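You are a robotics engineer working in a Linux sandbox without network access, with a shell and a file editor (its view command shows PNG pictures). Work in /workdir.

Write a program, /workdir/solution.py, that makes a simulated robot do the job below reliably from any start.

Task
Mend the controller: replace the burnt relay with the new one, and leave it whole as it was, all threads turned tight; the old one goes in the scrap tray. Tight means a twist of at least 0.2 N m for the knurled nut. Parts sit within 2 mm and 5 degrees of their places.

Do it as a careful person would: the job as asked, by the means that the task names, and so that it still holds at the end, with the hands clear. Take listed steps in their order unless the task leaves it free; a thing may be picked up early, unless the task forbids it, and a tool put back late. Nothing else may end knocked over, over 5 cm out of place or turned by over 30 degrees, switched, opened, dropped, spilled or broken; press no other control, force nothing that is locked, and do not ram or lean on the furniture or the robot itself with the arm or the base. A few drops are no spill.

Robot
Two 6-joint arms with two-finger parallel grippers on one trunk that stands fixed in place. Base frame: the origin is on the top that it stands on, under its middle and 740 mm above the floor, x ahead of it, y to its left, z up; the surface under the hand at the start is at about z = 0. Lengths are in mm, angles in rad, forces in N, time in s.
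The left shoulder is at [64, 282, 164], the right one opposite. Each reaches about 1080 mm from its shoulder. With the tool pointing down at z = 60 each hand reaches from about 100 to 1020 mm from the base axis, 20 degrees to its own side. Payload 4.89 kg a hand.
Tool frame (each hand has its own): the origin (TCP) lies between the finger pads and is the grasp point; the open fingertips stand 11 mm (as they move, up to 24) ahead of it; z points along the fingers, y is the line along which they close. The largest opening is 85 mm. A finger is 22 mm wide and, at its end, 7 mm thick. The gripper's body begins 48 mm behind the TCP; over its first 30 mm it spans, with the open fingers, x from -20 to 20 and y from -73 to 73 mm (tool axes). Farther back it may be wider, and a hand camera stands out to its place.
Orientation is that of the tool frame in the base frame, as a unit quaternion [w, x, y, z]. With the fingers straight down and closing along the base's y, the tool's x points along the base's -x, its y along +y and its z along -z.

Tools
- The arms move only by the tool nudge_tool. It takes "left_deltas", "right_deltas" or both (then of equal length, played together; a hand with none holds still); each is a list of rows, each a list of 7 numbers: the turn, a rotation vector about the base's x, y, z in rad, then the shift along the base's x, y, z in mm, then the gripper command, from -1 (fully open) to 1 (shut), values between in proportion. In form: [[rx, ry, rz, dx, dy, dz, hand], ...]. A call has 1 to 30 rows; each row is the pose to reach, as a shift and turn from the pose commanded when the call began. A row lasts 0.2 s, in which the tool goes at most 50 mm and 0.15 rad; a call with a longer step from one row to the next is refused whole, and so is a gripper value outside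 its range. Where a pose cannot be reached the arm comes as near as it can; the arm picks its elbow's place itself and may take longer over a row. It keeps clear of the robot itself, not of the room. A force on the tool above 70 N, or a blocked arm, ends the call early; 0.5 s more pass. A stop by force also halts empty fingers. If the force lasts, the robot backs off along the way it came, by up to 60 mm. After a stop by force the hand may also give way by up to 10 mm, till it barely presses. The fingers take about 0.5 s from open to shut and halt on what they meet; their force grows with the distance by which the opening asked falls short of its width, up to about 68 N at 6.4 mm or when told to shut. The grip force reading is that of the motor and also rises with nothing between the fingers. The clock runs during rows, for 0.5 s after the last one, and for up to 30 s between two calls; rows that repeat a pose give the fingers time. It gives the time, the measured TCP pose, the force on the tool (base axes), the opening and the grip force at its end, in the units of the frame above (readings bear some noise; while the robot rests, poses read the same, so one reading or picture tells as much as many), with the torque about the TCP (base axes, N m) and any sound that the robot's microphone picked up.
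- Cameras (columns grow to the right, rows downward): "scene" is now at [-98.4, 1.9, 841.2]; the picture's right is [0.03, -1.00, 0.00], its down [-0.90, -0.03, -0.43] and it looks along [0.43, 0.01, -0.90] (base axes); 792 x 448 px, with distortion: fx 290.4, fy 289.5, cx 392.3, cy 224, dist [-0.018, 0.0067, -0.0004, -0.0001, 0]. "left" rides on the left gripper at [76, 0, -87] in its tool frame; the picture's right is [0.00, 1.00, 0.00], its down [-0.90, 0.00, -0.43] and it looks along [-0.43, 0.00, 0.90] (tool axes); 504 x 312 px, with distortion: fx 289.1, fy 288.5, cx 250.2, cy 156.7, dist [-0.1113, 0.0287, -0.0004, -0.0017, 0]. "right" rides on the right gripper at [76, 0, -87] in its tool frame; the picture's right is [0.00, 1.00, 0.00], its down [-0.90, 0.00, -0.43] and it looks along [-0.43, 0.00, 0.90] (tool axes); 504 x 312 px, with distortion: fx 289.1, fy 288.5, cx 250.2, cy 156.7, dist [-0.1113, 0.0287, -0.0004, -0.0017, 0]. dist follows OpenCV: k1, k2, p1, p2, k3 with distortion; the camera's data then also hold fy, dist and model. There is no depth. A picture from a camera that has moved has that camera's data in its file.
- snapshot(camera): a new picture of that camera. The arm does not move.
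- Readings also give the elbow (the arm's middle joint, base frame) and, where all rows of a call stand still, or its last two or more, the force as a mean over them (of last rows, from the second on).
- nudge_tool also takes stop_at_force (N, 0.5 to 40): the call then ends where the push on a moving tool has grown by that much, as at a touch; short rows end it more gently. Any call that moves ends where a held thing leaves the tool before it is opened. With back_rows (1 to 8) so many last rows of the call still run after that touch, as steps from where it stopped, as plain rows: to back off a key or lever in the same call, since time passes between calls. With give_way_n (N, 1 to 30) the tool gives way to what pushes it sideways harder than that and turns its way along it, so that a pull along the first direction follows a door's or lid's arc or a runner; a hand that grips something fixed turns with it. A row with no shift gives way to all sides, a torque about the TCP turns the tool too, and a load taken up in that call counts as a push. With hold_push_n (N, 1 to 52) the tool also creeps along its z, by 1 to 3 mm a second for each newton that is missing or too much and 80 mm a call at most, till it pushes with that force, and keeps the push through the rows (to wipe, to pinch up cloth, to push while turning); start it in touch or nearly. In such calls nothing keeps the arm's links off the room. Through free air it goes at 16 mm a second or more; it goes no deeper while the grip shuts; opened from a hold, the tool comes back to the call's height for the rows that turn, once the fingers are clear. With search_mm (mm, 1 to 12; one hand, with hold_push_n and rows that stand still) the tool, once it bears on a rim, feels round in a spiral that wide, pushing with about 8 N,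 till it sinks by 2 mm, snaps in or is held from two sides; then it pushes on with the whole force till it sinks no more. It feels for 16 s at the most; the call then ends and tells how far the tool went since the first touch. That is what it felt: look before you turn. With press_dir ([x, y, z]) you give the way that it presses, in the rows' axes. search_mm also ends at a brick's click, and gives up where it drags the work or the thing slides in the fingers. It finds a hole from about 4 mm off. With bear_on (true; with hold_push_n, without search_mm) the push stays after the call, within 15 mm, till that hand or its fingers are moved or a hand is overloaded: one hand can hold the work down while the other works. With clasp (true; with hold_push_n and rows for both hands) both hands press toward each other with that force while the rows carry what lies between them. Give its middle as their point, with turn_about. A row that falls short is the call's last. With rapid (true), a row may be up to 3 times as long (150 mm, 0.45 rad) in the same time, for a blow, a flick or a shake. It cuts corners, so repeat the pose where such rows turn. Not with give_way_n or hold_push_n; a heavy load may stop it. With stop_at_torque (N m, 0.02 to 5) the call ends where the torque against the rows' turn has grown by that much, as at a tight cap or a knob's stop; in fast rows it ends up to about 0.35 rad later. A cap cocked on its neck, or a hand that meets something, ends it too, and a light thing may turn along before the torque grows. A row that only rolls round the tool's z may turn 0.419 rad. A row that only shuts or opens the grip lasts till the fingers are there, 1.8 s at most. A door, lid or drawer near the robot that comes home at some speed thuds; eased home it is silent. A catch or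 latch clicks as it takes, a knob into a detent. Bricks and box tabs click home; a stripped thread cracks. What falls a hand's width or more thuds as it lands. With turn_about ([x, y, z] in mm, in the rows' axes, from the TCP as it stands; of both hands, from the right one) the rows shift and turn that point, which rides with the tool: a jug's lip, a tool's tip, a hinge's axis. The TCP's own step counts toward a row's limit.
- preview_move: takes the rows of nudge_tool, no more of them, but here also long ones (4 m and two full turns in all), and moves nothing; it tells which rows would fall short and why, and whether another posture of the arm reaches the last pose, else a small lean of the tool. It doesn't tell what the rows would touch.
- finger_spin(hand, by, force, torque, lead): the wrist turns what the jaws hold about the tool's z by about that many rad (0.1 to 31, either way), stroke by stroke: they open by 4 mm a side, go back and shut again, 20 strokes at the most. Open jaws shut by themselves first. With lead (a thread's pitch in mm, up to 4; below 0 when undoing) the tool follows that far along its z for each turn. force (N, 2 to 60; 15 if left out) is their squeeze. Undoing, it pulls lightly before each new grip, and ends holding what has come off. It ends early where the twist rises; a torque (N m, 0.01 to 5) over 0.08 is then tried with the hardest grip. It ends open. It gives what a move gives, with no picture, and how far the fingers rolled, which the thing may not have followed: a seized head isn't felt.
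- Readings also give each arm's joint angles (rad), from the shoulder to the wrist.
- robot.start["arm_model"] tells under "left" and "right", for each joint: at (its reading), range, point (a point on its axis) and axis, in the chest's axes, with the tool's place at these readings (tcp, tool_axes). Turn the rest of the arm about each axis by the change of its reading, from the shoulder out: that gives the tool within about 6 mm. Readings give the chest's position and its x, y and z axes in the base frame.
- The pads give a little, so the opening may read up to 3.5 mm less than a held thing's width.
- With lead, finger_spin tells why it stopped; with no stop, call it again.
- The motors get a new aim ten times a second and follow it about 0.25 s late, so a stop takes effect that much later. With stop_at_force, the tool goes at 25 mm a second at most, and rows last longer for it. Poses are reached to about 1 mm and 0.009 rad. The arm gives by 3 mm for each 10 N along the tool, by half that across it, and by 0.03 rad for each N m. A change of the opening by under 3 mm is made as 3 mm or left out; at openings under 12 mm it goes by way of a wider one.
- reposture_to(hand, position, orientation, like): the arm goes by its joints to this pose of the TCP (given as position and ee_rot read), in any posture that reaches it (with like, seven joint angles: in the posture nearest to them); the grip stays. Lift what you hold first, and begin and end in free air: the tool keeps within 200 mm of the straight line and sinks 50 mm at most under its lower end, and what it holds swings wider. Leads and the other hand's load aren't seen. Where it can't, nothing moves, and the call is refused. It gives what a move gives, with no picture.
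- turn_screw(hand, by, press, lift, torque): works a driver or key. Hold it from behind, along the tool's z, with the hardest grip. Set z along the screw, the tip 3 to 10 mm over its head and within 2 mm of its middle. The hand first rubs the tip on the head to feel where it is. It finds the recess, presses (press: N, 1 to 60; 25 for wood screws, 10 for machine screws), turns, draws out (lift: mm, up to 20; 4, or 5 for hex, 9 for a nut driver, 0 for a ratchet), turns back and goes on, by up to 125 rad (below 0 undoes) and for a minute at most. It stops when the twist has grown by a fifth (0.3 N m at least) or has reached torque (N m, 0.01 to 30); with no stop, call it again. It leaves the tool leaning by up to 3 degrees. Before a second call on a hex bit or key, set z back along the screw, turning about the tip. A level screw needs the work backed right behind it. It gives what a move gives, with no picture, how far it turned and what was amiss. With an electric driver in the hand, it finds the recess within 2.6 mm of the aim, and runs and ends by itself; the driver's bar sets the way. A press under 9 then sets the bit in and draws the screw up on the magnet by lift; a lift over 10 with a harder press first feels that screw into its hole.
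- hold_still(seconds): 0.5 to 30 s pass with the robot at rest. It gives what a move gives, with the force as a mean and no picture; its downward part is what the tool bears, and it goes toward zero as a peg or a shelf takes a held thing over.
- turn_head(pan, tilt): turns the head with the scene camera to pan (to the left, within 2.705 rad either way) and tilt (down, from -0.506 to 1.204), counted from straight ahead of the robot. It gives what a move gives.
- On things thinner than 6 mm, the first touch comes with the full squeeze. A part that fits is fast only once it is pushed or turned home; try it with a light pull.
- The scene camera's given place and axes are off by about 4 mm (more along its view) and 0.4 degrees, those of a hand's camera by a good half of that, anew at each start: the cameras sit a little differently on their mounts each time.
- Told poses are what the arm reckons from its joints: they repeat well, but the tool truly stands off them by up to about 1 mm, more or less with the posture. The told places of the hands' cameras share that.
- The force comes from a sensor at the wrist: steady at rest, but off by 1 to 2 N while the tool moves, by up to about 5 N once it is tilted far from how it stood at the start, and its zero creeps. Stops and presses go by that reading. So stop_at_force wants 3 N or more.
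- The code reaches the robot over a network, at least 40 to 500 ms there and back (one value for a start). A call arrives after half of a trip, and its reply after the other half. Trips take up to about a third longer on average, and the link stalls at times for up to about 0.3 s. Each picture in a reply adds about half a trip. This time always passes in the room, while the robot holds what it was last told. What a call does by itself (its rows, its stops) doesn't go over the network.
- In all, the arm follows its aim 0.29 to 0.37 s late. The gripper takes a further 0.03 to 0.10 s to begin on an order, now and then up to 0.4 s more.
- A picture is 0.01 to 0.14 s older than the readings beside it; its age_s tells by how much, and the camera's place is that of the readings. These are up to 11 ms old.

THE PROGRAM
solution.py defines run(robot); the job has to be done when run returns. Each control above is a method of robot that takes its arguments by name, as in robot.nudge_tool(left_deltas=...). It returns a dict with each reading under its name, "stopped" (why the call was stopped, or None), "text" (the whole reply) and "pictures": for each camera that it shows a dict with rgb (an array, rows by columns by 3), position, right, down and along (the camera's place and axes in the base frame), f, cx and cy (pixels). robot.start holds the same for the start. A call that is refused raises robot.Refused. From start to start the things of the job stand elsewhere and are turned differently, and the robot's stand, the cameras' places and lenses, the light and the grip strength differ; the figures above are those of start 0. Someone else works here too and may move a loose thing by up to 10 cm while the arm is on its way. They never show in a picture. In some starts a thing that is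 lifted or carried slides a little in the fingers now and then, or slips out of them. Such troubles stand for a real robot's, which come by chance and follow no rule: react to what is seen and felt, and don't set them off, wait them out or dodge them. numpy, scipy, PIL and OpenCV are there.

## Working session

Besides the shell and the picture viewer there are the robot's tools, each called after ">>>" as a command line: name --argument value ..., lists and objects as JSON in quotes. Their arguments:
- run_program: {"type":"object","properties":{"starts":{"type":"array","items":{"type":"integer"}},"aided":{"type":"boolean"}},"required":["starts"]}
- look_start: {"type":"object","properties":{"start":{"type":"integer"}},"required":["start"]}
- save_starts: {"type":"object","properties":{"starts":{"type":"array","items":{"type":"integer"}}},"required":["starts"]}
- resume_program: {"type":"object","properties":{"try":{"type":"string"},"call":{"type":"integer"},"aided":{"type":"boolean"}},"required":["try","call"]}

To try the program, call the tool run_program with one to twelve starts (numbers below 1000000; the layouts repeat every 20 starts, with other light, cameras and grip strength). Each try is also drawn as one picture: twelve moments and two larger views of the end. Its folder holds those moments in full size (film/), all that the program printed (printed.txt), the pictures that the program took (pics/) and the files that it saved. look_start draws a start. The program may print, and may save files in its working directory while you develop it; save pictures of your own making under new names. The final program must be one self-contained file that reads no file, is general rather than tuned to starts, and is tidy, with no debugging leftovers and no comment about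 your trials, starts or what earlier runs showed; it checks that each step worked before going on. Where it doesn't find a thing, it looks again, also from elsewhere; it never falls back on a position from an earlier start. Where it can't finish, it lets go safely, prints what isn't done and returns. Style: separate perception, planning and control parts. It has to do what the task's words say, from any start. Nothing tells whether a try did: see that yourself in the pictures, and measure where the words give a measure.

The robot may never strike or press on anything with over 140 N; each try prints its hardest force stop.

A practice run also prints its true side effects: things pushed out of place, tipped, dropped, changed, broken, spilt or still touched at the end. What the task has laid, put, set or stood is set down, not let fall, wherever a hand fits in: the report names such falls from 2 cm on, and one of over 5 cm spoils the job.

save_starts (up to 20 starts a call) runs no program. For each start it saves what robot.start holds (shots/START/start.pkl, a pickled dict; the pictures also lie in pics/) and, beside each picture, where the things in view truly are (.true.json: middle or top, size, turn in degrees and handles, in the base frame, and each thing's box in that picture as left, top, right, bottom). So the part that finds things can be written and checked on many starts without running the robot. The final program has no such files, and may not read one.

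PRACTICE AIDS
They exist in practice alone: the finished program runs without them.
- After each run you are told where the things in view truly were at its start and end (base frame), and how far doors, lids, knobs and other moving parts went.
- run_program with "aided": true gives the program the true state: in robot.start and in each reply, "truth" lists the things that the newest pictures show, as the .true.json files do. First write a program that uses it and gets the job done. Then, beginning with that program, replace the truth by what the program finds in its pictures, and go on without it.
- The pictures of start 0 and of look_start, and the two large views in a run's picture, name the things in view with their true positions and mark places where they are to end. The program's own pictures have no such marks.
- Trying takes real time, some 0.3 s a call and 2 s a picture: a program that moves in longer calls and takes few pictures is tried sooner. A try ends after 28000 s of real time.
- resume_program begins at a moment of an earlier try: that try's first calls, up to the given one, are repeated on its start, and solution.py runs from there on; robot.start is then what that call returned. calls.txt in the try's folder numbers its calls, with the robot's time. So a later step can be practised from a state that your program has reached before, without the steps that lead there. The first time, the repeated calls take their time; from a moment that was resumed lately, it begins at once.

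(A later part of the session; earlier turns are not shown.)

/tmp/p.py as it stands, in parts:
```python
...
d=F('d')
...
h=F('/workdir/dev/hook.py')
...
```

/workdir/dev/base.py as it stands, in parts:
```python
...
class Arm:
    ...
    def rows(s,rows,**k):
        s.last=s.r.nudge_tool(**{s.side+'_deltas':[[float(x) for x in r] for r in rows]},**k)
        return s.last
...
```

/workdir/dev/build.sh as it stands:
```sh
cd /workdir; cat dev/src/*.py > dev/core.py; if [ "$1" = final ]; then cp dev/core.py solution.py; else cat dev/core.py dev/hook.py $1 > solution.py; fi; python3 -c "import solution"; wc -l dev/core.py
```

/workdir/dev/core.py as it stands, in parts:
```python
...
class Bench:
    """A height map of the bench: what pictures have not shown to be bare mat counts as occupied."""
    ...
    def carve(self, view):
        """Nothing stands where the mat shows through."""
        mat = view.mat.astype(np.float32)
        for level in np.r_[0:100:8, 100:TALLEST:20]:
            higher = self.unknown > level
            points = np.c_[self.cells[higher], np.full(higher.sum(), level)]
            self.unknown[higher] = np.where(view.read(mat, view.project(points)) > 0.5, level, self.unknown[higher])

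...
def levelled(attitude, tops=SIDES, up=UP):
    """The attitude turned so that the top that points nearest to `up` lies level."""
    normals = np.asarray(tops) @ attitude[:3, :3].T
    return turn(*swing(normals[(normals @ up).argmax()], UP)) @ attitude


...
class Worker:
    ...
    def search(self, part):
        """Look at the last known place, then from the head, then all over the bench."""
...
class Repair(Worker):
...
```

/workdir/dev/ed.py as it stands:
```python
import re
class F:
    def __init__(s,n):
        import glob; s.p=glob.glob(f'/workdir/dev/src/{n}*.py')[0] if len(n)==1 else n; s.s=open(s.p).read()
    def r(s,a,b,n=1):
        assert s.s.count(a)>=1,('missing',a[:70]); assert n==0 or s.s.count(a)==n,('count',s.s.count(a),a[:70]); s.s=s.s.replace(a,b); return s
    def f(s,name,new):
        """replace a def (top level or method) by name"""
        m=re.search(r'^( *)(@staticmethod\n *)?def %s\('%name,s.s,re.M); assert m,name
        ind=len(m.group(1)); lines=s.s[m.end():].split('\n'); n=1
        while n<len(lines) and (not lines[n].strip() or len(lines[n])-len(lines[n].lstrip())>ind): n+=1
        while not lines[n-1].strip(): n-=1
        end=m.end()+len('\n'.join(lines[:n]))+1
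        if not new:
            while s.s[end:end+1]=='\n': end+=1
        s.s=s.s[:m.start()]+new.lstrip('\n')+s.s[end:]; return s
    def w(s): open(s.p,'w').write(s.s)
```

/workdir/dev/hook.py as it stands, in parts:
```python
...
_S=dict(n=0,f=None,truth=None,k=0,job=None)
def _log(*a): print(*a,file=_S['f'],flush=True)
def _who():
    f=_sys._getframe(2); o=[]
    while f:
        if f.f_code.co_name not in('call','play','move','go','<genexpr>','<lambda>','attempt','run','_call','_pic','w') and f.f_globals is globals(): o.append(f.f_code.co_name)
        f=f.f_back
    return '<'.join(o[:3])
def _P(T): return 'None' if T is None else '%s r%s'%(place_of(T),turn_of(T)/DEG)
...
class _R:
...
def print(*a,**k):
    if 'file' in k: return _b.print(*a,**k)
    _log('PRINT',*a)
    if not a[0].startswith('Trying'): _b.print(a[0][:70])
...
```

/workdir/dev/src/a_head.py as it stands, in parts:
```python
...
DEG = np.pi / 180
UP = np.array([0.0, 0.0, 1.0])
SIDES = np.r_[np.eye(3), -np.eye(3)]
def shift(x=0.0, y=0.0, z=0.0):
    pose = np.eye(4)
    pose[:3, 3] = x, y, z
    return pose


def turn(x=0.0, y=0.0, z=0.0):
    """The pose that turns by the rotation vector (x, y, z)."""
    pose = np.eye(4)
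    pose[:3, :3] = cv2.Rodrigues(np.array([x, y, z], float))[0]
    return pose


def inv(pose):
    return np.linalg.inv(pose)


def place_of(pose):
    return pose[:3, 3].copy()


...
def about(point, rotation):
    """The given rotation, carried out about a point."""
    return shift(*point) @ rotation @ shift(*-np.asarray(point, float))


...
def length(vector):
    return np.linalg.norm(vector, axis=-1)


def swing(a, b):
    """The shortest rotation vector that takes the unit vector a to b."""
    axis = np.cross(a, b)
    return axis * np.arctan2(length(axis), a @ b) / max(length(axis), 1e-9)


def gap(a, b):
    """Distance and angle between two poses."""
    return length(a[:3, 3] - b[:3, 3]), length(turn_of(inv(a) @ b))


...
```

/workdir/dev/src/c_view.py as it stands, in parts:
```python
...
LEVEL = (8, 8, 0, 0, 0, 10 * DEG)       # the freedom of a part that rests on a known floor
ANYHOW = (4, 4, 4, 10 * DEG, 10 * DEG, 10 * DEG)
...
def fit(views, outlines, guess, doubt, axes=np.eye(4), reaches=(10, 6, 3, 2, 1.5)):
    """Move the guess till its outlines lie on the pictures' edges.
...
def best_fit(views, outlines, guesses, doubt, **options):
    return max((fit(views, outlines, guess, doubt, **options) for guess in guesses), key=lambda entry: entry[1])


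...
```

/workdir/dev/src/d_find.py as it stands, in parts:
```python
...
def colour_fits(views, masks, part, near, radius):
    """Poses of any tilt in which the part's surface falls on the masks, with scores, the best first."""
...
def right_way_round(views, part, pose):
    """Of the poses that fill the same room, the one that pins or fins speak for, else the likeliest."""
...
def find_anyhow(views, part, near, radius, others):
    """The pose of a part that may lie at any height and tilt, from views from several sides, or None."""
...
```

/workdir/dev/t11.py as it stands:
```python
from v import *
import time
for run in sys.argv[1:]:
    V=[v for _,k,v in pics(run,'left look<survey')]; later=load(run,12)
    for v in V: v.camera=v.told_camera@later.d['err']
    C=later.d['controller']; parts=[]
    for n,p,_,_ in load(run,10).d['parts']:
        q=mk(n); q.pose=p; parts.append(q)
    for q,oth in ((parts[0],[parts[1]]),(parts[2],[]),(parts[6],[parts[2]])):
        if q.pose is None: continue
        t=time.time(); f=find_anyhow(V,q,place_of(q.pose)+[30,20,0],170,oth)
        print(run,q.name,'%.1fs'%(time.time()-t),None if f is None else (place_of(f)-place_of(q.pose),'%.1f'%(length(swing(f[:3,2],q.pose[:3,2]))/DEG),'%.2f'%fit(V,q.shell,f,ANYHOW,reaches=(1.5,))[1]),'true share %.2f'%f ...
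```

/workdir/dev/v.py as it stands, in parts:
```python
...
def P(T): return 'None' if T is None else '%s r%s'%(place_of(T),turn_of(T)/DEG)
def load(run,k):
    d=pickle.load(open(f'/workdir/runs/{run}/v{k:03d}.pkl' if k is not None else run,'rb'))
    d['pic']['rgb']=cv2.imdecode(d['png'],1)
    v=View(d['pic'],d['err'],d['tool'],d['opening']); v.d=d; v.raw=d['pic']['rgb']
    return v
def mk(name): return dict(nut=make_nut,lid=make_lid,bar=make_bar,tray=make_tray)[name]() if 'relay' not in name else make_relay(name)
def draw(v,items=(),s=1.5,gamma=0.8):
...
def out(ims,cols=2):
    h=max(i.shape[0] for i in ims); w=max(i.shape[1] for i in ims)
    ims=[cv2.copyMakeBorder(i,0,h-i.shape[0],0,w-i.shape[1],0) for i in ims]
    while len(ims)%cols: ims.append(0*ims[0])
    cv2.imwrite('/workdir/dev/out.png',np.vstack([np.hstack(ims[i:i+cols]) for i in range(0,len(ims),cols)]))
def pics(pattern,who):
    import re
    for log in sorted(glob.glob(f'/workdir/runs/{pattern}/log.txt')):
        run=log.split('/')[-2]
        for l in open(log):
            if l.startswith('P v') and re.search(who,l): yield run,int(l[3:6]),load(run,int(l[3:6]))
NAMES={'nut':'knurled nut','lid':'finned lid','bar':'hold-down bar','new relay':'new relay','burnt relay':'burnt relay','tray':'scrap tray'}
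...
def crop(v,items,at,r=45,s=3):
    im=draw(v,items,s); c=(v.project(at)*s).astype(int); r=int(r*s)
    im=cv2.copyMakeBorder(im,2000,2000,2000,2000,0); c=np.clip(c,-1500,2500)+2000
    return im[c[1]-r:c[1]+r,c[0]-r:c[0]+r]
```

```bash
cd /workdir/dev && python3 - <<'E'
from v import *
run='024_start0'
V=[v for _,k,v in pics(run,'left look<survey')]; later=load(run,12)
for v in V: v.camera=v.told_camera@later.d['err']
n,p,_,_=load(run,10).d['parts'][0]; q=mk(n); q.pose=p
masks = [np.float32(view.clear * (view.likeness[q.colour] - 0.4)) for view in V]
G=colour_fits(V,masks,q,place_of(p),100)
for g,s in G[:8]:
    f,sh=fit(V,q.shell,g,ANYHOW,reaches=(8,5,3,2,1.5)); print(place_of(g),g[:3,2].round(2)*10,'%.2f'%s,'->',place_of(f),f[:3,2]*10,'%.2f'%sh, P(right_way_round(V,q,f)))
E
```

```text
[270.2 131.3  77. ] [ 1.2 -9.3 -3.5] 0.57 -> [270.2 130.5  81.5] [ 0.6 -8.9 -4.6] 0.32 [270.2 130.5  81.5] r[-59.  -23.4 -32.1]
[270.1 131.3  77.9] [ 2.1 -9.3 -3. ] 0.57 -> [270.7 130.9  80.7] [ 1.4 -8.9 -4.4] 0.32 [270.7 130.9  80.7] r[-61.7 -16.2 -10.3]
[270.1 130.5  78.5] [ 2.9 -8.9 -3.4] 0.57 -> [270.5 130.3  80.3] [ 2.8 -8.4 -4.6] 0.31 [270.5 130.3  80.3] r[-58.2 -23.5  -6.6]
[270.4 130.4  78.5] [ 4.1 -8.5 -3.3] 0.56 -> [270.8 130.8  79.8] [ 3.1 -8.6 -4.1] 0.29 [270.8 130.8  79.8] r[-57.2 -32.6 -17.5]
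[271.1 130.1  78.9] [ 3.2 -9.  -2.9] 0.56 -> [270.6 130.5  80.2] [ 3.  -8.4 -4.6] 0.32 [270.6 130.5  80.2] r[-57.7 -25.3  -7.2]
[271.2 130.3  78.1] [2.6 9.1 3.1] 0.55 -> [270.8 130.5  81.6] [2.3 8.4 4.9] 0.29 [270.8 130.5  81.6] r[-56.5  22.9  12.1]
[270.9 133.3  75.2] [-2.5  9.5  1.7] 0.55 -> [270.4 132.2  78.5] [-1.9  9.4  2.8] 0.33 [270.4 132.2  78.5] r[-71.7 -17.3  -3.6]
[270.8 131.5  75.7] [1.9 9.4 2.7] 0.55 -> [271.3 131.   80.8] [1.3 8.8 4.6] 0.36 [271.3 131.   80.8] r[-62.8  -2.5 -19.1]
```

```bash
cd /workdir/dev && python3 - <<'E'
from ed import F
F('d').r('''    guesses = []
    for pose, score in colour_fits(views, masks, part, near, radius):
        if score > 0.05 and len(guesses) < 16 and sum(gap(pose, other)[0] < 15 for other in guesses) < 8:
            guesses.append(pose)
    if not guesses:
        return None
''','''    rough = []
    for pose, score in colour_fits(views, masks, part, near, radius):
        if score > 0.05 and len(rough) < 8 and sum(gap(pose, other)[0] < 15 for other in rough) < 4:
            rough.append(pose)
    if not rough:
        return None
    guesses = [pose @ turn(y=roll * DEG) for pose in rough for roll in range(0, 180, 30)]
    guesses += [levelled(pose, part.tops) for pose in rough]
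''').w()
e=F('e'); import re
i=e.s.index('def levelled'); j=e.s.index('def laid_flat'); lev=e.s[i:j]; e.s=e.s[:i]+e.s[j:]; e.w()
F('a').r('def gap(',lev+'def gap(').w()
E
cat > drop.py <<'E'

# ---------------- dev drop test ----------------
import random as _rnd
_D=dict(n={},rng=None,left={})
def _nudge(s,**k):
    job=_S['job']; side='left' if 'left_deltas' in k else 'right'; h=getattr(job,side); rows=k[side+'_deltas']
    if _D['rng'] is None: _D['rng']=_rnd.Random(int(np.asarray(s._r.start['pictures']['scene']['rgb']).sum())+SEED)
    who=_who()
    if h.load and not any(w in who for w in('press_home','pull_burnt','roll')) and h.load.name.split()[-1] in KINDS:
        key=(_S['step'],h.load.name)
        if key not in _D['left']: _D['left'][key]=_D['rng'].random()<PROB
        if _D['left'][key]:
            start=h.pose@h.load_pose
            for i,r in enumerate(rows):
                p=place_of(start)+r[3:6]; c=place_of(inv(job.controller)@shift(*p)); m=max(h.load.size)/3
                over=abs(c[0])<70+m and abs(c[1])<120+m
                step=length(np.subtract(r[3:6],rows[i-1][3:6] if i else 0))
                if _D['rng'].random()<step/(130 if over else 900):
                    _D['left'][key]=False; g=float(np.clip(1-2*(h.opening+14)/85,-1,1))
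                    new=rows[:i+1]+[[*q[:6],g] for q in (rows[i+1:i+2] or [r])]
                    _log('DROP',h.load.name,who,p,'rel',c)
                    s._r.nudge_tool(**{side+'_deltas':new})
                    rep=dict(s._r.nudge_tool(**{side+'_deltas':[[0,0,0,0,0,0,r[6]]]})); rep['stopped']='the held thing left the tool'
                    return rep
    return s._r.nudge_tool(**k)
_R.nudge_tool=_nudge
_att1=attempt
def attempt(job,step):
    _S['step']=_S.get('step',0)+1
    return _att1(job,step)
SEED=1; PROB=0.5; KINDS=('nut','lid','bar','relay')
E
cd ..; bash dev/build.sh dev/drop.py; cd dev;  python3 t11.py 024_start{0,5,10,12,14,19}
```

```text
1853 dev/core.py
024_start0 nut 3.5s (array([-0. ,  0.1, -0.2]), '0.9', '0.88') true share 0.88
024_start0 lid 11.0s (array([ 0.1, -0.1, -0. ]), '0.2', '0.86') true share 0.86
024_start0 new relay 7.1s (array([-0.3,  0.9, -0.6]), '0.9', '0.93') true share 0.93
024_start5 nut 3.5s (array([-0.1,  0.2,  0.1]), '2.1', '0.86') true share 0.86
024_start5 lid 11.0s (array([ 0. , -0. , -0.1]), '0.1', '0.84') true share 0.84
024_start5 new relay 7.3s None true share 0.88
024_start10 nut 3.7s (array([-0.1,  0.2, -0.1]), '1.6', '0.86') true share 0.86
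024_start10 lid 11.0s (array([-0.,  0., -0.]), '0.1', '0.89') true share 0.89
024_start10 new relay 7.2s (array([ 0.6, -0.1, -0.8]), '0.4', '0.96') true share 0.96
024_start12 nut 3.4s None true share 0.86
024_start12 lid 9.8s None true share 0.88
024_start14 nut 3.1s None true share 0.88
024_start14 lid 9.4s (array([-0.,  0.,  0.]), '0.1', '0.87') true share 0.88
024_start14 new relay 6.1s (array([-0.4, -0.3, -0.8]), '0.4', '0.97') true share 0.97
024_start19 nut 3.0s None true share 0.87
024_start19 lid 9.0s (array([ 0.1, -0. , -0. ]), '0.2', '0.88') true share 0.88
024_start19 new relay 3.3s (array([ 0.5, -0.1, -0. ]), '0.4', '0.93') true share 0.95
```

```bash
cd /workdir/dev && cat >> v.py <<'E'
def explain(V,q,near,oth):
    cf,bf=core.colour_fits,core.best_fit
    def c(*a):
        r=cf(*a); seen=[]
        for g,s in r:
            if all(gap(g,o)[0]>15 for o in seen) and len(seen)<4: seen.append(g); print('  rough',place_of(g),'z',g[:3,2]*10,'y',g[:3,1]*10,'%.2f'%s,sum(gap(g,o)[0]<15 for o,_ in r))
        return r
    def b(*a,**k):
        r=bf(*a,**k); print('  best',place_of(r[0]),'z',r[0][:3,2]*10,'y',r[0][:3,1]*10,'%.2f'%r[1]); explain.best=r[0]; return r
    core.colour_fits,core.best_fit=c,b; explain.best=None
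    try: return find_anyhow(V,q,near,170,oth)
    finally: core.colour_fits,core.best_fit=cf,bf
E
python3 - <<'E'
from v import *
for run,i in (('024_start12',0),('024_start14',0),('024_start19',0),('024_start12',2)):
    V=[v for _,k,v in pics(run,'left look<survey')]; later=load(run,12)
    for v in V: v.camera=v.told_camera@later.d['err']
    parts=[]
    for n,p,_,_ in load(run,10).d['parts']: q=mk(n); q.pose=p; parts.append(q)
    q=parts[i]; print(P(q.pose)); print(P(explain(V,q,place_of(q.pose)+[30,20,0],[parts[1]] if i==0 else [])))
E
```

```text
[320.2 131.6  78. ] r[0.  0.  0.2]
  rough [319.9 131.4  78.4] z [-2.7  9.4  2.1] y [-2.4 -2.7  9.3] 0.55 120
  best [319.3 133.1  77.8] z [-7.3 -4.6 -5. ] y [-3.3 -4.   8.5] 0.40
None
[220.3 182.8  78. ] r[0.  0.  0.3]
  rough [220.6 183.   78.3] z [3.5 8.7 3.6] y [ 4.5  1.8 -8.7] 0.55 120
  best [219.8 184.   78.4] z [7.5 4.1 5.2] y [ 1.7  6.3 -7.6] 0.42
None
[321.1 182.   78. ] r[ 0.  0. -0.]
  rough [321.  182.2  77.8] z [-2.3  9.6  1.8] y [-2.4 -2.4  9.4] 0.55 120
  best [320.4 182.7  78. ] z [-7.5 -4.8 -4.6] y [-1.5 -5.5  8.2] 0.45
None
[320.4  59.6  46.5] r[0.  0.  0.2]
  rough [323.4  70.1  48.7] z [-1.6 -0.5 -9.9] y [-0.  10.  -0.5] 0.46 20
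  rough [318.3  37.9  41.8] z [ 2.9  0.7 -9.5] y [ -0.2 -10.   -0.7] 0.44 11
  rough [335.4  68.9  37.5] z [0.2 1.3 9.9] y [-4.3 -8.9  1.3] 0.42 2
  rough [329.6 103.8  53.5] z [-9.8  0.3 -2.2] y [ 0.4 10.  -0.2] 0.40 2
  best [320.2  33.1  46.6] z [ -0.3  -0.1 -10. ] y [  0.  -10.    0.1] 0.39
None
```

```bash
cd /workdir/dev && python3 - <<'E'
from ed import F
F('a').f('levelled','''
def levelled(pose, tops=SIDES, up=UP):
    """The pose turned so that the top that points nearest to `up` lies level."""
    normals = np.asarray(tops) @ pose[:3, :3].T
    return about(place_of(pose), turn(*swing(normals[(normals @ up).argmax()], UP))) @ pose
''').w()
F('d').r('''    pose, _ = best_fit(views, body, guesses, ANYHOW, reaches=(8, 5, 3, 2, 1.5))
    pose, share = fit(views, part.shell, right_way_round(views, part, pose), ANYHOW, reaches=(2, 1.5))
''','''    pose, _ = best_fit(views, body, guesses, ANYHOW, reaches=np.geomspace(4 + min(part.size) / 4, 1.5, 6))
    pose, _ = best_fit(views, body, slid(part, pose, 3), ANYHOW, reaches=(6, 3, 1.5))
    pose = right_way_round(views, part, pose)
    pose, share = best_fit(views, part.shell, slid(part, pose), ANYHOW, reaches=(2, 1.5))
''').r('''        slid = [pose @ shift(y=y * part.size[1] / 60) for y in (0, -1, 1, -2, 2, -3, 3)]
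        found.append(best_fit([view], part.outlines, slid, LEVEL''','''        found.append(best_fit([view], part.outlines, slid(part, pose), LEVEL''').r('''def find_level''','''def slid(part, pose, scale=1):
    """Guesses along a part's length, which its long edges leave open."""
    return [pose @ shift(y=n * scale * part.size[1] / 60) for n in (0, -1, 1, -2, 2, -3, 3)]


def find_level''').w()
E
cd ..; bash dev/build.sh dev/drop.py; cd dev;  python3 t11.py 024_start{12,14,19,15,16}
```

```text
1859 dev/core.py
024_start12 nut 4.5s (array([-0. ,  0.2, -0.2]), '1.4', '0.86') true share 0.86
024_start12 lid 15.2s (array([-0. , -0.1,  0. ]), '0.0', '0.88') true share 0.88
024_start14 nut 4.6s (array([-0. , -0.1,  0.1]), '1.4', '0.89') true share 0.88
024_start14 lid 15.3s (array([-0.,  0.,  0.]), '0.1', '0.87') true share 0.88
024_start14 new relay 8.7s (array([-0.4, -0.3, -0.8]), '0.4', '0.97') true share 0.97
024_start19 nut 3.9s (array([-0. ,  0.1, -0.1]), '1.3', '0.87') true share 0.87
024_start19 lid 13.4s (array([ 0.1, -0. , -0. ]), '0.2', '0.88') true share 0.88
024_start19 new relay 4.3s (array([ 0.6, -0.1, -0.1]), '0.3', '0.94') true share 0.95
024_start15 nut 3.8s (array([-0.2,  0.1,  0.3]), '2.1', '0.87') true share 0.87
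024_start15 lid 12.7s (array([ 0. ,  0. , -0.1]), '0.1', '0.88') true share 0.88
024_start15 new relay 8.3s (array([-0.3, -0.4, -0.6]), '0.4', '0.95') true share 0.95
024_start16 nut 4.2s (array([-0.1,  0.2, -0.1]), '1.7', '0.86') true share 0.86
024_start16 lid 14.3s (array([ 0. ,  0.1, -0.1]), '0.2', '0.86') true share 0.86
024_start16 new relay 5.0s (array([-0.6,  0.2, -0.4]), '1.5', '0.95') true share 0.95
```

>>> run_program --starts '[1,2,3,4,6,7]' --aided true

```text
start 1: the program ran to its end; ended at 1350 s after 800 calls; force stops 0; side effects: none; picture: runs/025_start1/film.png
truly, at the start (base frame, mm): finned lid middle [270.0, 60.0, 56.0], turned -90.0 degrees; new relay middle [393.0, -4.0, 14.0], turned 10.0 degrees; knurled nut middle [270.0, 132.0, 78.0], turned -90.0 degrees; knurled nut middle [270.0, -12.0, 78.0], turned -90.0 degrees; scrap tray top [298.0, -183.0, 4.0], turned -66.0 degrees; leaflet middle [547.0, 73.0, 133.0], turned -88.0 degrees; heat sink middle [560.0, -306.0, 14.0], turned -91.0 degrees; parts bin middle [590.0, -305.0, 35.0], turned -91.0 degrees; heat sink middle [619.0, -305.0, 14.0], turned -92.0 degrees; capacitor middle [545.0, -428.0, 23.0], turned -88.0 degrees; capacitor middle [588.0, -429.0, 23.0], turned -87.0 degrees; scrap tray middle [298.0, -183.0, 11.0], turned -66.0 degrees; parts bin middle [590.0, -450.0, 35.0], turned -88.0 degrees; capacitor middle [547.0, -474.0, 23.0], turned -90.0 degrees; capacitor middle [590.0, -474.0, 23.0], turned -88.0 degrees; controller base middle [270.0, 60.0, 44.0], turned -90.0 degrees
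truly, at the end (base frame, mm): finned lid middle [270.0, 59.0, 55.0], turned -90.0 degrees; knurled nut middle [270.0, 132.0, 78.0], turned -151.0 degrees; knurled nut middle [270.0, -12.0, 78.0], turned 76.0 degrees; burnt relay middle [294.0, -222.0, 18.0], turned 70.0 degrees; scrap tray top [298.0, -183.0, 4.0], turned -66.0 degrees; capacitor middle [547.0, -474.0, 23.0], turned -90.0 degrees; capacitor middle [545.0, -428.0, 23.0], turned -88.0 degrees; capacitor middle [590.0, -474.0, 23.0], turned -88.0 degrees; capacitor middle [588.0, -429.0, 23.0], turned -87.0 degrees; parts bin middle [590.0, -450.0, 35.0], turned -88.0 degrees; heat sink middle [560.0, -306.0, 14.0], turned -91.0 degrees; parts bin middle [590.0, -305.0, 35.0], turned -91.0 degrees; heat sink middle [619.0, -305.0, 14.0], turned -92.0 degrees
The relay is replaced and the controller is closed and tight.

start 2: the program ran to its end; ended at 2192 s after 1881 calls; force stops 0; side effects: none; picture: runs/025_start2/film.png
truly, at the start (base frame, mm): finned lid middle [320.0, 60.0, 56.0], turned -90.0 degrees; new relay middle [226.0, 230.0, 14.0], turned -178.0 degrees; knurled nut middle [320.0, 132.0, 78.0], turned -90.0 degrees; knurled nut middle [320.0, -12.0, 78.0], turned -90.0 degrees; scrap tray top [438.0, 114.0, 4.0], turned 98.0 degrees; leaflet middle [616.0, 19.0, 133.0], turned -92.0 degrees; parts bin middle [640.0, -305.0, 35.0], turned -91.0 degrees; heat sink middle [610.0, -306.0, 14.0], turned -91.0 degrees; heat sink middle [669.0, -305.0, 14.0], turned -92.0 degrees; capacitor middle [595.0, -428.0, 23.0], turned -88.0 degrees; capacitor middle [638.0, -429.0, 23.0], turned -87.0 degrees; parts bin middle [640.0, -450.0, 35.0], turned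 -88.0 degrees; capacitor middle [597.0, -474.0, 23.0], turned -90.0 degrees; capacitor middle [640.0, -474.0, 23.0], turned -88.0 degrees; scrap tray middle [438.0, 114.0, 11.0], turned 98.0 degrees
truly, at the end (base frame, mm): finned lid middle [320.0, 60.0, 55.0], turned 90.0 degrees; knurled nut middle [320.0, 132.0, 78.0], turned 5.0 degrees; knurled nut middle [326.0, -199.0, 7.0], turned -39.0 degrees; burnt relay middle [439.0, 114.0, 21.0], turned -90.0 degrees; scrap tray top [438.0, 114.0, 4.0], turned 98.0 degrees; capacitor middle [597.0, -474.0, 23.0], turned -90.0 degrees; capacitor middle [595.0, -428.0, 23.0], turned -88.0 degrees; capacitor middle [640.0, -474.0, 23.0], turned -88.0 degrees; capacitor middle [638.0, -429.0, 23.0], turned -87.0 degrees; parts bin middle [640.0, -450.0, 35.0], turned -88.0 degrees; heat sink middle [610.0, -306.0, 14.0], turned -91.0 degrees; parts bin middle [640.0, -305.0, 35.0], turned -91.0 degrees
Giving up: the nut slipped out of the fingers. Not done: screw a nut t

start 3: the program ran to its end; ended at 601 s after 440 calls; force stops 0; side effects: cu burnt was dropped, not set down; picture: runs/025_start3/film.png
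truly, at the start (base frame, mm): finned lid middle [320.0, 110.0, 56.0], turned -90.0 degrees; new relay middle [428.0, 80.0, 14.0], turned -179.0 degrees; knurled nut middle [320.0, 182.0, 78.0], turned -90.0 degrees; knurled nut middle [320.0, 38.0, 78.0], turned -90.0 degrees; scrap tray top [392.0, -162.0, 4.0], turned -115.0 degrees; leaflet middle [596.0, 182.0, 133.0], turned -85.0 degrees; heat sink middle [610.0, -256.0, 14.0], turned -91.0 degrees; parts bin middle [640.0, -255.0, 35.0], turned -91.0 degrees; heat sink middle [669.0, -255.0, 14.0], turned -92.0 degrees; scrap tray middle [392.0, -162.0, 11.0], turned -115.0 degrees; capacitor middle [595.0, -378.0, 23.0], turned -88.0 degrees; capacitor middle [638.0, -378.0, 23.0], turned -87.0 degrees; parts bin middle [640.0, -400.0, 35.0], turned -88.0 degrees; capacitor middle [597.0, -424.0, 23.0], turned -90.0 degrees; capacitor middle [640.0, -423.0, 23.0], turned -88.0 degrees
truly, at the end (base frame, mm): 
Giving up: a pose was out of reach. Not done: put the burnt relay in t

start 4: the program ran to its end; ended at 1078 s after 594 calls; force stops 0; side effects: none; picture: runs/025_start4/film.png
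truly, at the start (base frame, mm): finned lid middle [320.0, 110.0, 56.0], turned -90.0 degrees; new relay middle [471.0, 261.0, 14.0], turned 28.0 degrees; knurled nut middle [320.0, 182.0, 78.0], turned -90.0 degrees; knurled nut middle [320.0, 38.0, 78.0], turned -90.0 degrees; scrap tray top [333.0, -191.0, 4.0], turned -71.0 degrees; leaflet middle [640.0, 214.0, 133.0], turned -88.0 degrees; heat sink middle [610.0, -256.0, 14.0], turned -91.0 degrees; parts bin middle [640.0, -255.0, 35.0], turned -91.0 degrees; heat sink middle [669.0, -255.0, 14.0], turned -92.0 degrees; scrap tray middle [333.0, -191.0, 11.0], turned -71.0 degrees; capacitor middle [595.0, -378.0, 23.0], turned -88.0 degrees; capacitor middle [638.0, -379.0, 23.0], turned -87.0 degrees; parts bin middle [640.0, -400.0, 35.0], turned -88.0 degrees; capacitor middle [597.0, -424.0, 23.0], turned -90.0 degrees; controller base middle [320.0, 110.0, 44.0], turned -90.0 degrees; capacitor middle [640.0, -424.0, 23.0], turned -88.0 degrees
truly, at the end (base frame, mm): finned lid middle [319.0, 110.0, 55.0], turned -90.0 degrees; knurled nut middle [320.0, 182.0, 78.0], turned -15.0 degrees; knurled nut middle [320.0, 38.0, 78.0], turned -41.0 degrees; burnt relay middle [333.0, -189.0, 21.0], turned -90.0 degrees; scrap tray top [333.0, -191.0, 4.0], turned -71.0 degrees; capacitor middle [597.0, -424.0, 23.0], turned -90.0 degrees; capacitor middle [595.0, -378.0, 23.0], turned -88.0 degrees; capacitor middle [640.0, -424.0, 23.0], turned -88.0 degrees; parts bin middle [640.0, -400.0, 35.0], turned -88.0 degrees; capacitor middle [638.0, -379.0, 23.0], turned -87.0 degrees
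The relay is replaced and the controller is closed and tight.

start 6: the program ran to its end; ended at 1201 s after 710 calls; force stops 0; side effects: none; picture: runs/025_start6/film.png
truly, at the start (base frame, mm): finned lid middle [270.0, 110.0, 56.0], turned -90.0 degrees; knurled nut middle [270.0, 182.0, 78.0], turned -90.0 degrees; knurled nut middle [270.0, 38.0, 78.0], turned -90.0 degrees; scrap tray top [339.0, -86.0, 4.0], turned -78.0 degrees; leaflet middle [554.0, 60.0, 133.0], turned -86.0 degrees; parts bin middle [590.0, -255.0, 35.0], turned -91.0 degrees; heat sink middle [560.0, -256.0, 14.0], turned -91.0 degrees; heat sink middle [619.0, -255.0, 14.0], turned -92.0 degrees; scrap tray middle [339.0, -86.0, 11.0], turned -78.0 degrees; capacitor middle [545.0, -378.0, 23.0], turned -88.0 degrees; capacitor middle [588.0, -378.0, 23.0], turned -87.0 degrees; parts bin middle [590.0, -400.0, 35.0], turned -88.0 degrees; capacitor middle [547.0, -424.0, 23.0], turned -90.0 degrees; capacitor middle [590.0, -423.0, 23.0], turned -88.0 degrees
truly, at the end (base frame, mm): finned lid middle [269.0, 110.0, 55.0], turned -90.0 degrees; knurled nut middle [270.0, 182.0, 78.0], turned -131.0 degrees; knurled nut middle [270.0, 38.0, 78.0], turned -69.0 degrees; burnt relay middle [340.0, -86.0, 21.0], turned -90.0 degrees; scrap tray top [339.0, -86.0, 4.0], turned -78.0 degrees; capacitor middle [547.0, -424.0, 23.0], turned -90.0 degrees; capacitor middle [545.0, -378.0, 23.0], turned -88.0 degrees; capacitor middle [590.0, -423.0, 23.0], turned -88.0 degrees; parts bin middle [590.0, -400.0, 35.0], turned -88.0 degrees; capacitor middle [588.0, -378.0, 23.0], turned -87.0 degrees; heat sink middle [560.0, -256.0, 14.0], turned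 -91.0 degrees
The relay is replaced and the controller is closed and tight.

start 7: the program ran to its end; ended at 763 s after 488 calls; force stops 0; side effects: none; picture: runs/025_start7/film.png
truly, at the start (base frame, mm): finned lid middle [320.0, 110.0, 56.0], turned -90.0 degrees; new relay middle [427.0, 173.0, 14.0], turned -88.0 degrees; knurled nut middle [320.0, 182.0, 78.0], turned -90.0 degrees; knurled nut middle [320.0, 38.0, 78.0], turned -90.0 degrees; scrap tray top [374.0, -128.0, 4.0], turned -101.0 degrees; parts bin middle [640.0, -255.0, 35.0], turned -91.0 degrees; heat sink middle [610.0, -256.0, 14.0], turned -91.0 degrees; heat sink middle [669.0, -255.0, 14.0], turned -92.0 degrees; capacitor middle [638.0, -379.0, 23.0], turned -87.0 degrees; capacitor middle [595.0, -378.0, 23.0], turned -88.0 degrees; leaflet middle [613.0, 149.0, 133.0], turned -84.0 degrees; parts bin middle [640.0, -400.0, 35.0], turned -88.0 degrees; capacitor middle [640.0, -424.0, 23.0], turned -88.0 degrees; capacitor middle [597.0, -424.0, 23.0], turned -90.0 degrees; scrap tray middle [374.0, -128.0, 11.0], turned -101.0 degrees; controller base middle [320.0, 110.0, 44.0], turned -90.0 degrees
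truly, at the end (base frame, mm): hold-down bar middle [190.0, -81.0, 5.0], turned -90.0 degrees; finned lid middle [393.0, 462.0, 34.0], turned -47.0 degrees; timer relay middle [320.0, 154.0, 41.0], turned -90.0 degrees; pump relay middle [320.0, 66.0, 41.0], turned -90.0 degrees; knurled nut middle [190.0, 120.0, 7.0], turned 36.0 degrees; knurled nut middle [451.0, 39.0, 7.0], turned 60.0 degrees; burnt relay middle [375.0, -127.0, 21.0], turned -90.0 degrees; scrap tray top [374.0, -128.0, 4.0], turned -101.0 degrees; capacitor middle [597.0, -424.0, 23.0], turned -90.0 degrees; capacitor middle [595.0, -378.0, 23.0], turned -88.0 degrees; capacitor middle [640.0, -424.0, 23.0], turned -88.0 degrees; parts bin middle [640.0, -400.0, 35.0], turned -88.0 degrees; capacitor middle [638.0, -379.0, 23.0], turned -87.0 degrees
Giving up: the fingers met something on the way to the new relay. Not
```

```bash
cd /workdir; cat > dev/D <<'E'
#!/usr/bin/env python3
import sys,glob,re
for f in sorted(glob.glob(f'/workdir/runs/{sys.argv[1]}*/log.txt'),key=lambda f:int(re.search(r'start(\d+)',f).group(1))):
    print('\n==',f.split('/')[-2],end=''); n=0
    for l in open(f):
        l=re.sub(r'(\d)\.\d*',r'\1',re.sub(r' +',' ',l.strip())).replace('[ ','[').replace(' ]',']').replace('the ','')
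        if l.startswith('DROP'): n=0; print('\n',re.sub(r' \S*<\S* ',' ',re.sub(r'\[.*rel ','',l[5:])),end=':')
        elif n>int(sys.argv[2] if len(sys.argv)>2 else 7): continue
        elif l.startswith('find_anyhow'): n+=1; print(' F'+re.sub(r' r\[.*\] tilt ','t',re.sub(r'find_anyhow [a-z ]+','',l)),end='')
        elif l.startswith('TROUBLE') and not('slipped' in l and n==0): n+=1; print(' !'+l[8:38],end='')
print()
E
chmod +x dev/D; dev/D 025
```

```text
== 025_start1
 nut [8 90 105]: F[319 287 5]t1
 lid [0 1 65]: F[271 59 46]t0
 bar [-76 44 102]: F[186 101 27]t71 !fingers did not get bar F[192 106 9]t75 F[529 556 5]t0
 burnt relay [29 -242 71]: F[292 -226 18]t89 !left hand cannot get at new re
 bar [111 215 154]: F[379 267 15]t3 F[549 439 5]t0
 lid [-0 -0 129]: F[269 59 53]t2 F[389 399 24]t0
 nut [33 -110 99]: F[357 -69 6]t3
== 025_start2
 nut [4 112 105]: F[322 181 11]t52 F[190 119 6]t3 !nut slipped out of fingers F[376 -74 7]t0
 lid [18 -131 121]: FNone FNone F[525 -9 77]t157 !no hand can get at lid FNone F[116 -150 45]t90 !a pose was out of reach F[115 -151 45]t90
 bar [-10 -11 102]: F[220 32 5]t1
 nut [0 71 114]: F[320 132 83]t1 F[330 240 6]t6
 nut [55 -133 99]: F[285 -140 1]t2 F[330 -200 1]t3 F[330 -200 1]t1 F[330 -200 1]t1 F[330 -199 1]t3 !nut does not come to lie level F[329 -200 1]t1 F[329 -200 1]t1
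== 025_start3
 lid [-0 1 84]: F[319 110 46]t0
 burnt relay [31 -114 113]: FNone !no hand can get at burnt relay F[317 63 29]t6 !fingers did not get burnt rela FNone F[522 188 40]t73 !no hand can get at burnt relay FNone
== 025_start4
 new relay [147 148 70]: F[569 221 35]t71 !no hand can get at new relay FNone !new relay slipped out of finge F[431 480 12]t91 !new relay slipped out of finge F[328 287 13]t89
== 025_start6
 nut [69 -71 104]: F[339 40 9]t36 !fingers met something on way t F[339 40 8]t36 !fingers met something on way t F[339 40 9]t36 !fingers met something on way t F[339 40 8]t36 !fingers met something on way t
 lid [10 16 181]: F[276 116 55]t5 F[470 400 24]t0 !burnt relay does not show in t FNone
 lid [202 287 123]: F[470 400 24]t0
 nut [34 71 113]: F[303 182 77]t1 F[390 180 6]t2
== 025_start7
 lid [33 176 122]: F[341 274 37]t17 F[390 459 24]t0
 bar [0 -0 67]: F[320 109 64]t1
 new relay [18 107 123]: F[322 74 28]t65 !fingers did not get new relay F[293 62 9]t15 !no hand can get at new relay FNone F[293 67 45]t4 !fingers did not get new relay F[293 149 6]t14
```

```bash
cd /workdir/dev && cat >> v.py <<'E'
def cases(pattern):
    """(run, index, views, part, others, result line) for each find_anyhow"""
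    for log in sorted(glob.glob(f'/workdir/runs/{pattern}/log.txt')):
        run=log.split('/')[-2]; ks=[]; n=0; first=False; tr={}
        for l in open(log):
            if l.startswith('DROP'): first=True
            if l.startswith('P v'): ks=ks+[int(l[3:6])] if 'look_around' in l else []
            if 'find_anyhow' in l and ks:
                name=l.split('find_anyhow ')[1].split(' [')[0].replace(' None\n',''); yield run,n,ks,name,first,l.strip(); n+=1; ks=[]; first=False
def case(run,ks,name):
    V=[load(run,k) for k in ks]; parts=[]
    for n,p,fi,fa in V[0].d['parts']: q=mk(n); q.pose,q.fitted,q.fallen=p,fi,fa; parts.append(q)
    q=[p for p in parts if p.name==name and p.fallen][0]
    w=Repair.__new__(Repair); w.bench=Bench(parts,(60,420),(60,-420)); w.bench.controller=V[0].d['controller']; w.bench.unknown=cv2.imdecode(V[-1].d['map'],-1).astype(float); w.bench.carve(V[-1])
    T=[t for v in V for t in v.d['truth'] or [] if t['name']==NAMES[name] and 'centre' in t]
    T=[t for t in T if all(length(np.array(t['centre'])-place_of(o.pose))>10 for o in parts if o is not q and o.name==name)]
    return V,q,w,(T[-1] if T else None)
E
sed -i "s/'<'.join(o\[:3\])/'<'.join([x for x in o if x not in('look','look_from')][:3])/" hook.py
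grep -m3 -B1 -A0 "^P v01[4-7]" ../runs/025_start1/log.txt | cut -c1-100
sed -i "s/if 'look_around' in l else/if 'look_around' in l or 'look_from' in l else/; s/yield run,n,ks,name/yield run,n,ks[-4:],name/" v.py
python3 - <<'E'
from v import *
ims=[]
C={(r,n):(ks,name) for r,n,ks,name,f,l in cases('025*')}
for r,n,ks,name,f,l in cases('025*'):
    if f:
        V,q,w,t=case(r,ks,name); print(r[4:],n,ks,l[12:].split(' r[')[0],l.split(' ')[-1],'| T',t and (t['centre'],t.get('tilt'),list(t.values())[-2:] if 0 else ''))
print(t)
E
```

```text
C 170.2 travel<look_from<look_around l [274.6 159.  189.7] e [-0.5  0.2 -0.3] F [-0.4  0.7 -0.1] w 8
P v014 left look<look<look_from
C 174.6 travel<look_from<look_around l [294.9 153.6 189.5] e [-0.7  0.3 -0.5] F [-0.3  0.1 -0.5] w 8
P v015 left look<look<look_from
--
C 189.6 travel<reach_for_nut<unscrew l [269.9 -12.3 141.7] e [-0.3  0.5 -0. ] F [-0.6  0.2 -0.1] w 3
P v016 left look<look<reach_for_nut
start1 0 [13, 14, 15] nut [319.7 287.7   5.6] 1 | T ([318.0, 288.0, 7.0], 0, '')
start1 1 [21, 22, 23] lid [271.   59.8  46.5] 0 | T ([270.0, 60.0, 56.0], 0, '')
start1 2 [29, 30, 31] bar [186.9 101.2  27.6] 71 | T ([190.0, 113.0, 9.0], 90, '')
start1 5 [42, 43, 44, 45] burnt relay [ 292.8 -226.7   18.7] 89 | T ([294.0, -222.0, 18.0], 90, '')
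start1 6 [77, 78, 79] bar [379.2 267.4  15.2] 3 | T ([378.0, 268.0, 15.0], 180, '')
start1 8 [91, 92, 93] lid [269.9  59.4  53. ] 2 | T ([269.0, 60.0, 62.0], 2, '')
start1 10 [109, 110, 111] nut [357.7 -69.7   6.6] 3 | T ([358.0, -69.0, 7.0], 0, '')
start2 0 [13, 14, 15] nut [322.3 181.9  11.7] 52 | T ([322.0, 182.0, 12.0], 53, '')
start2 3 [29, 30, 31] lid None None | T ([124.0, -148.0, 46.0], 90, '')
start2 10 [56, 57, 58] bar [220.1  32.3   5.2] 1 | T ([220.0, 32.0, 5.0], 180, '')
start2 11 [83, 84, 85] nut [320.5 132.1  83.9] 1 | T ([320.0, 132.0, 84.0], 0, '')
start2 13 [98, 99, 100, 101] nut [ 285.  -140.8    1.6] 2 | T ([285.0, -140.0, 7.0], 180, '')
start3 0 [18, 19, 20] lid [319.8 110.1  46.3] 0 | T ([320.0, 110.0, 56.0], 0, '')
start3 1 [29, 30, 31, 32] burnt relay None None | T None
start4 0 [29, 30, 31, 32] new relay [569.6 221.1  35.1] 71 | T ([455.0, 268.0, 14.0], 90, '')
start6 0 [20, 21, 22] nut [339.1  40.2   9. ] 36 | T ([339.0, 39.0, 9.0], 37, '')
start6 7 [51, 52, 53] lid [276.5 116.5  55.5] 5 | T ([277.0, 115.0, 64.0], 6, '')
start6 10 [90, 91, 92] lid [470.6 400.5  24.4] 0 | T ([471.0, 400.0, 34.0], 0, '')
start6 11 [99, 100, 101] nut [303.  182.1  77.8] 1 | T ([303.0, 181.0, 78.0], 0, '')
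start7 0 [18, 19, 20] lid [341.2 274.3  37.1] 17 | T ([343.0, 276.0, 46.0], 18, '')
start7 2 [28, 29, 30] bar [320.1 109.8  64. ] 1 | T ([320.0, 110.0, 63.0], 0, '')
start7 3 [47, 48, 49, 50] new relay [322.7  74.   28.5] 65 | T ([243.0, 435.0, 14.0], 90, '')
{'name': 'new relay', 'centre': [243.0, 435.0, 14.0], 'size': [28.0, 28.0, 34.0], 'yaw': -128.0, 'tilt': 90, 'foot_top_z': [0.0, 28.0]}
```

```bash
cd /workdir/dev && cat > t12.py <<'E'
from v import *
C={(r,n):(ks,name) for r,n,ks,name,f,l in cases(sys.argv[1]+'*')}
ims=[]
for a in sys.argv[2:]:
    s,n,*z=a.split(':'); r=f'{sys.argv[1]}_start{s}'; V,q,w,t=case(r,*C[r,int(n)])
    print(a,q.name,'near',place_of(q.pose),t and (t['centre'],t['yaw'],t['tilt']))
    near=place_of(q.pose); f=explain(V,q,near,w); b=explain.best if f is None else f
    it=[(q.shell[:1],b,(255,0,255))]
    row=[crop(v,it,np.array(t['centre']),float(z[0]),110/float(z[0])) if z else draw(v,it,0.7) for v in V]
    ims+=(row+[0*row[0]]*4)[:4]
out(ims,4)
E
sed -i 's/try: return find_anyhow(V,q,near,170,oth)/try: return q.pose if oth.spot_anyhow(V,q,near) else None/' v.py; python3 t12.py 025 1:2 2:3 2:13:25 3:1 4:0
```

```text
1:2 bar near [182.5 112.2 102.5] ([190.0, 113.0, 9.0], -94.0, 90)
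  rough [189.   98.1  10.2] z [10.  -0.6 -0.7] y [ -0.6 -10.   -0.4] 0.48 17
  rough [190.2 127.1  13.7] z [-9.7  0.4 -2.5] y [ 0.5 10.  -0.4] 0.46 21
  rough [187.7  74.9  12.3] z [-9.9  0.7 -1.4] y [ 0.7 10.  -0.5] 0.35 7
  rough [185.1 102.4  24.1] z [-10.    0.3  -0.7] y [ -0.3 -10.   -0. ] 0.35 28
  best [186.9 101.7  28.4] z [-9.2  0.7 -3.8] y [ -0.7 -10.    0. ] 0.68
  best [187.  101.4  26.2] z [-9.5  0.7 -2.9] y [ -0.8 -10.    0.1] 0.62
  best [186.9 101.2  27.6] z [ 9.4 -0.7  3.3] y [ 0.7 10.  -0. ] 0.64
2:3 lid near [342.1 -90.5 122. ] ([124.0, -148.0, 46.0], -73.0, 90)
  rough [552.7 -47.8  52.3] z [-2.3  2.4 -9.4] y [-1.1 -9.7 -2.2] 0.20 2
  rough [514.2  32.4  82.7] z [-6.8 -3.4 -6.5] y [ 5.6  3.2 -7.6] 0.19 4
  rough [513.7  13.7  82.2] z [-2.1 -7.6 -6.2] y [ 4.6  4.8 -7.4] 0.19 2
  rough [519.3  -5.8  81.4] z [-7.6 -0.8 -6.4] y [-3.4  8.9  3. ] 0.18 8
  best [599.6  10.9  50.2] z [-2.4 -0.3  9.7] y [-9.7  0.2 -2.4] 0.47
  best [599.6  11.2  50.2] z [-2.4 -0.2  9.7] y [-9.7  0.2 -2.4] 0.49
  best [599.6  10.8  50.2] z [ 2.4  0.  -9.7] y [-9.7  0.2 -2.4] 0.51
2:13:25 nut near [374.8 -70.8  99.2] ([285.0, -140.0, 7.0], -69.0, 180)
  rough [548.7 -48.2  59.5] z [7.7 2.8 5.8] y [ 0.4  8.8 -4.8] 0.23 50
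  rough [ 546.2 -158.3   52.6] z [-8.7 -4.9 -0.7] y [ 5.  -8.6 -0.8] 0.18 18
  rough [ 288.8 -140.     8.8] z [1.4 1.2 9.8] y [ 7.6 -6.5 -0.3] 0.17 31
  rough [535.8 -49.5  68.2] z [-3.2 -8.5 -4.2] y [-8.7  4.4 -2.3] 0.16 59
  best [ 285.1 -141.     1.6] z [ 0.1  0.4 10. ] y [ 6.5 -7.6  0.2] 0.81
  best [ 285.  -140.8    1.7] z [ 0.2  0.3 10. ] y [ 6.8 -7.3  0. ] 0.80
  best [ 285.  -140.8    1.6] z [ 0.2  0.2 10. ] y [ 7.  -7.1  0. ] 0.81
3:1 burnt relay near [355.6 -21.1 114.5] None
  rough [534.8  14.7  47.6] z [4.8 7.3 4.8] y [-8.7  3.3  3.7] 0.45 12
  rough [533.3  94.7  36.7] z [ 8.2 -0.1 -5.8] y [ 3.3 -8.1  4.8] 0.44 11
  rough [531.3  81.6  44.8] z [-5.8  2.9  7.6] y [8.1 0.8 5.8] 0.44 34
  rough [524.5  17.   61.2] z [-2.6  7.4 -6.2] y [9.3 3.6 0.4] 0.43 35
  best [538.4 105.9  30.7] z [-7.1 -0.1  7. ] y [  0.7 -10.    0.5] 0.37
  best [538.  105.5  31.3] z [-7.2  0.3  7. ] y [  0.4 -10.    0.9] 0.43
  best [538.  106.   30.2] z [7.  0.9 7.1] y [-0.8 10.  -0.4] 0.47
4:0 new relay near [466.7 248.1  69.7] ([455.0, 268.0, 14.0], 17.0, 90)
  rough [578.  213.5  22.3] z [ 6.8 -5.4  5. ] y [-5.5 -8.2 -1.3] 0.60 40
  rough [573.6 216.   38.4] z [ 5.6 -8.2  1. ] y [-8.2 -5.7 -1.1] 0.60 38
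  rough [567.3 219.   55.9] z [7.6 5.  4.2] y [-5.5  1.4  8.2] 0.60 15
  rough [594.9 264.9  23.4] z [6.4 7.6 1. ] y [-4.8  3.   8.2] 0.59 30
  best [569.8 220.3  34.1] z [ 9.1 -2.6  3.2] y [-3.3  0.2  9.4] 0.57
  best [569.4 220.9  35.3] z [ 9.1 -2.7  3.2] y [-3.3  0.1  9.4] 0.59
  best [569.6 221.1  35.1] z [ 9.  -2.7  3.3] y [2.5 9.6 1. ] 0.59
```

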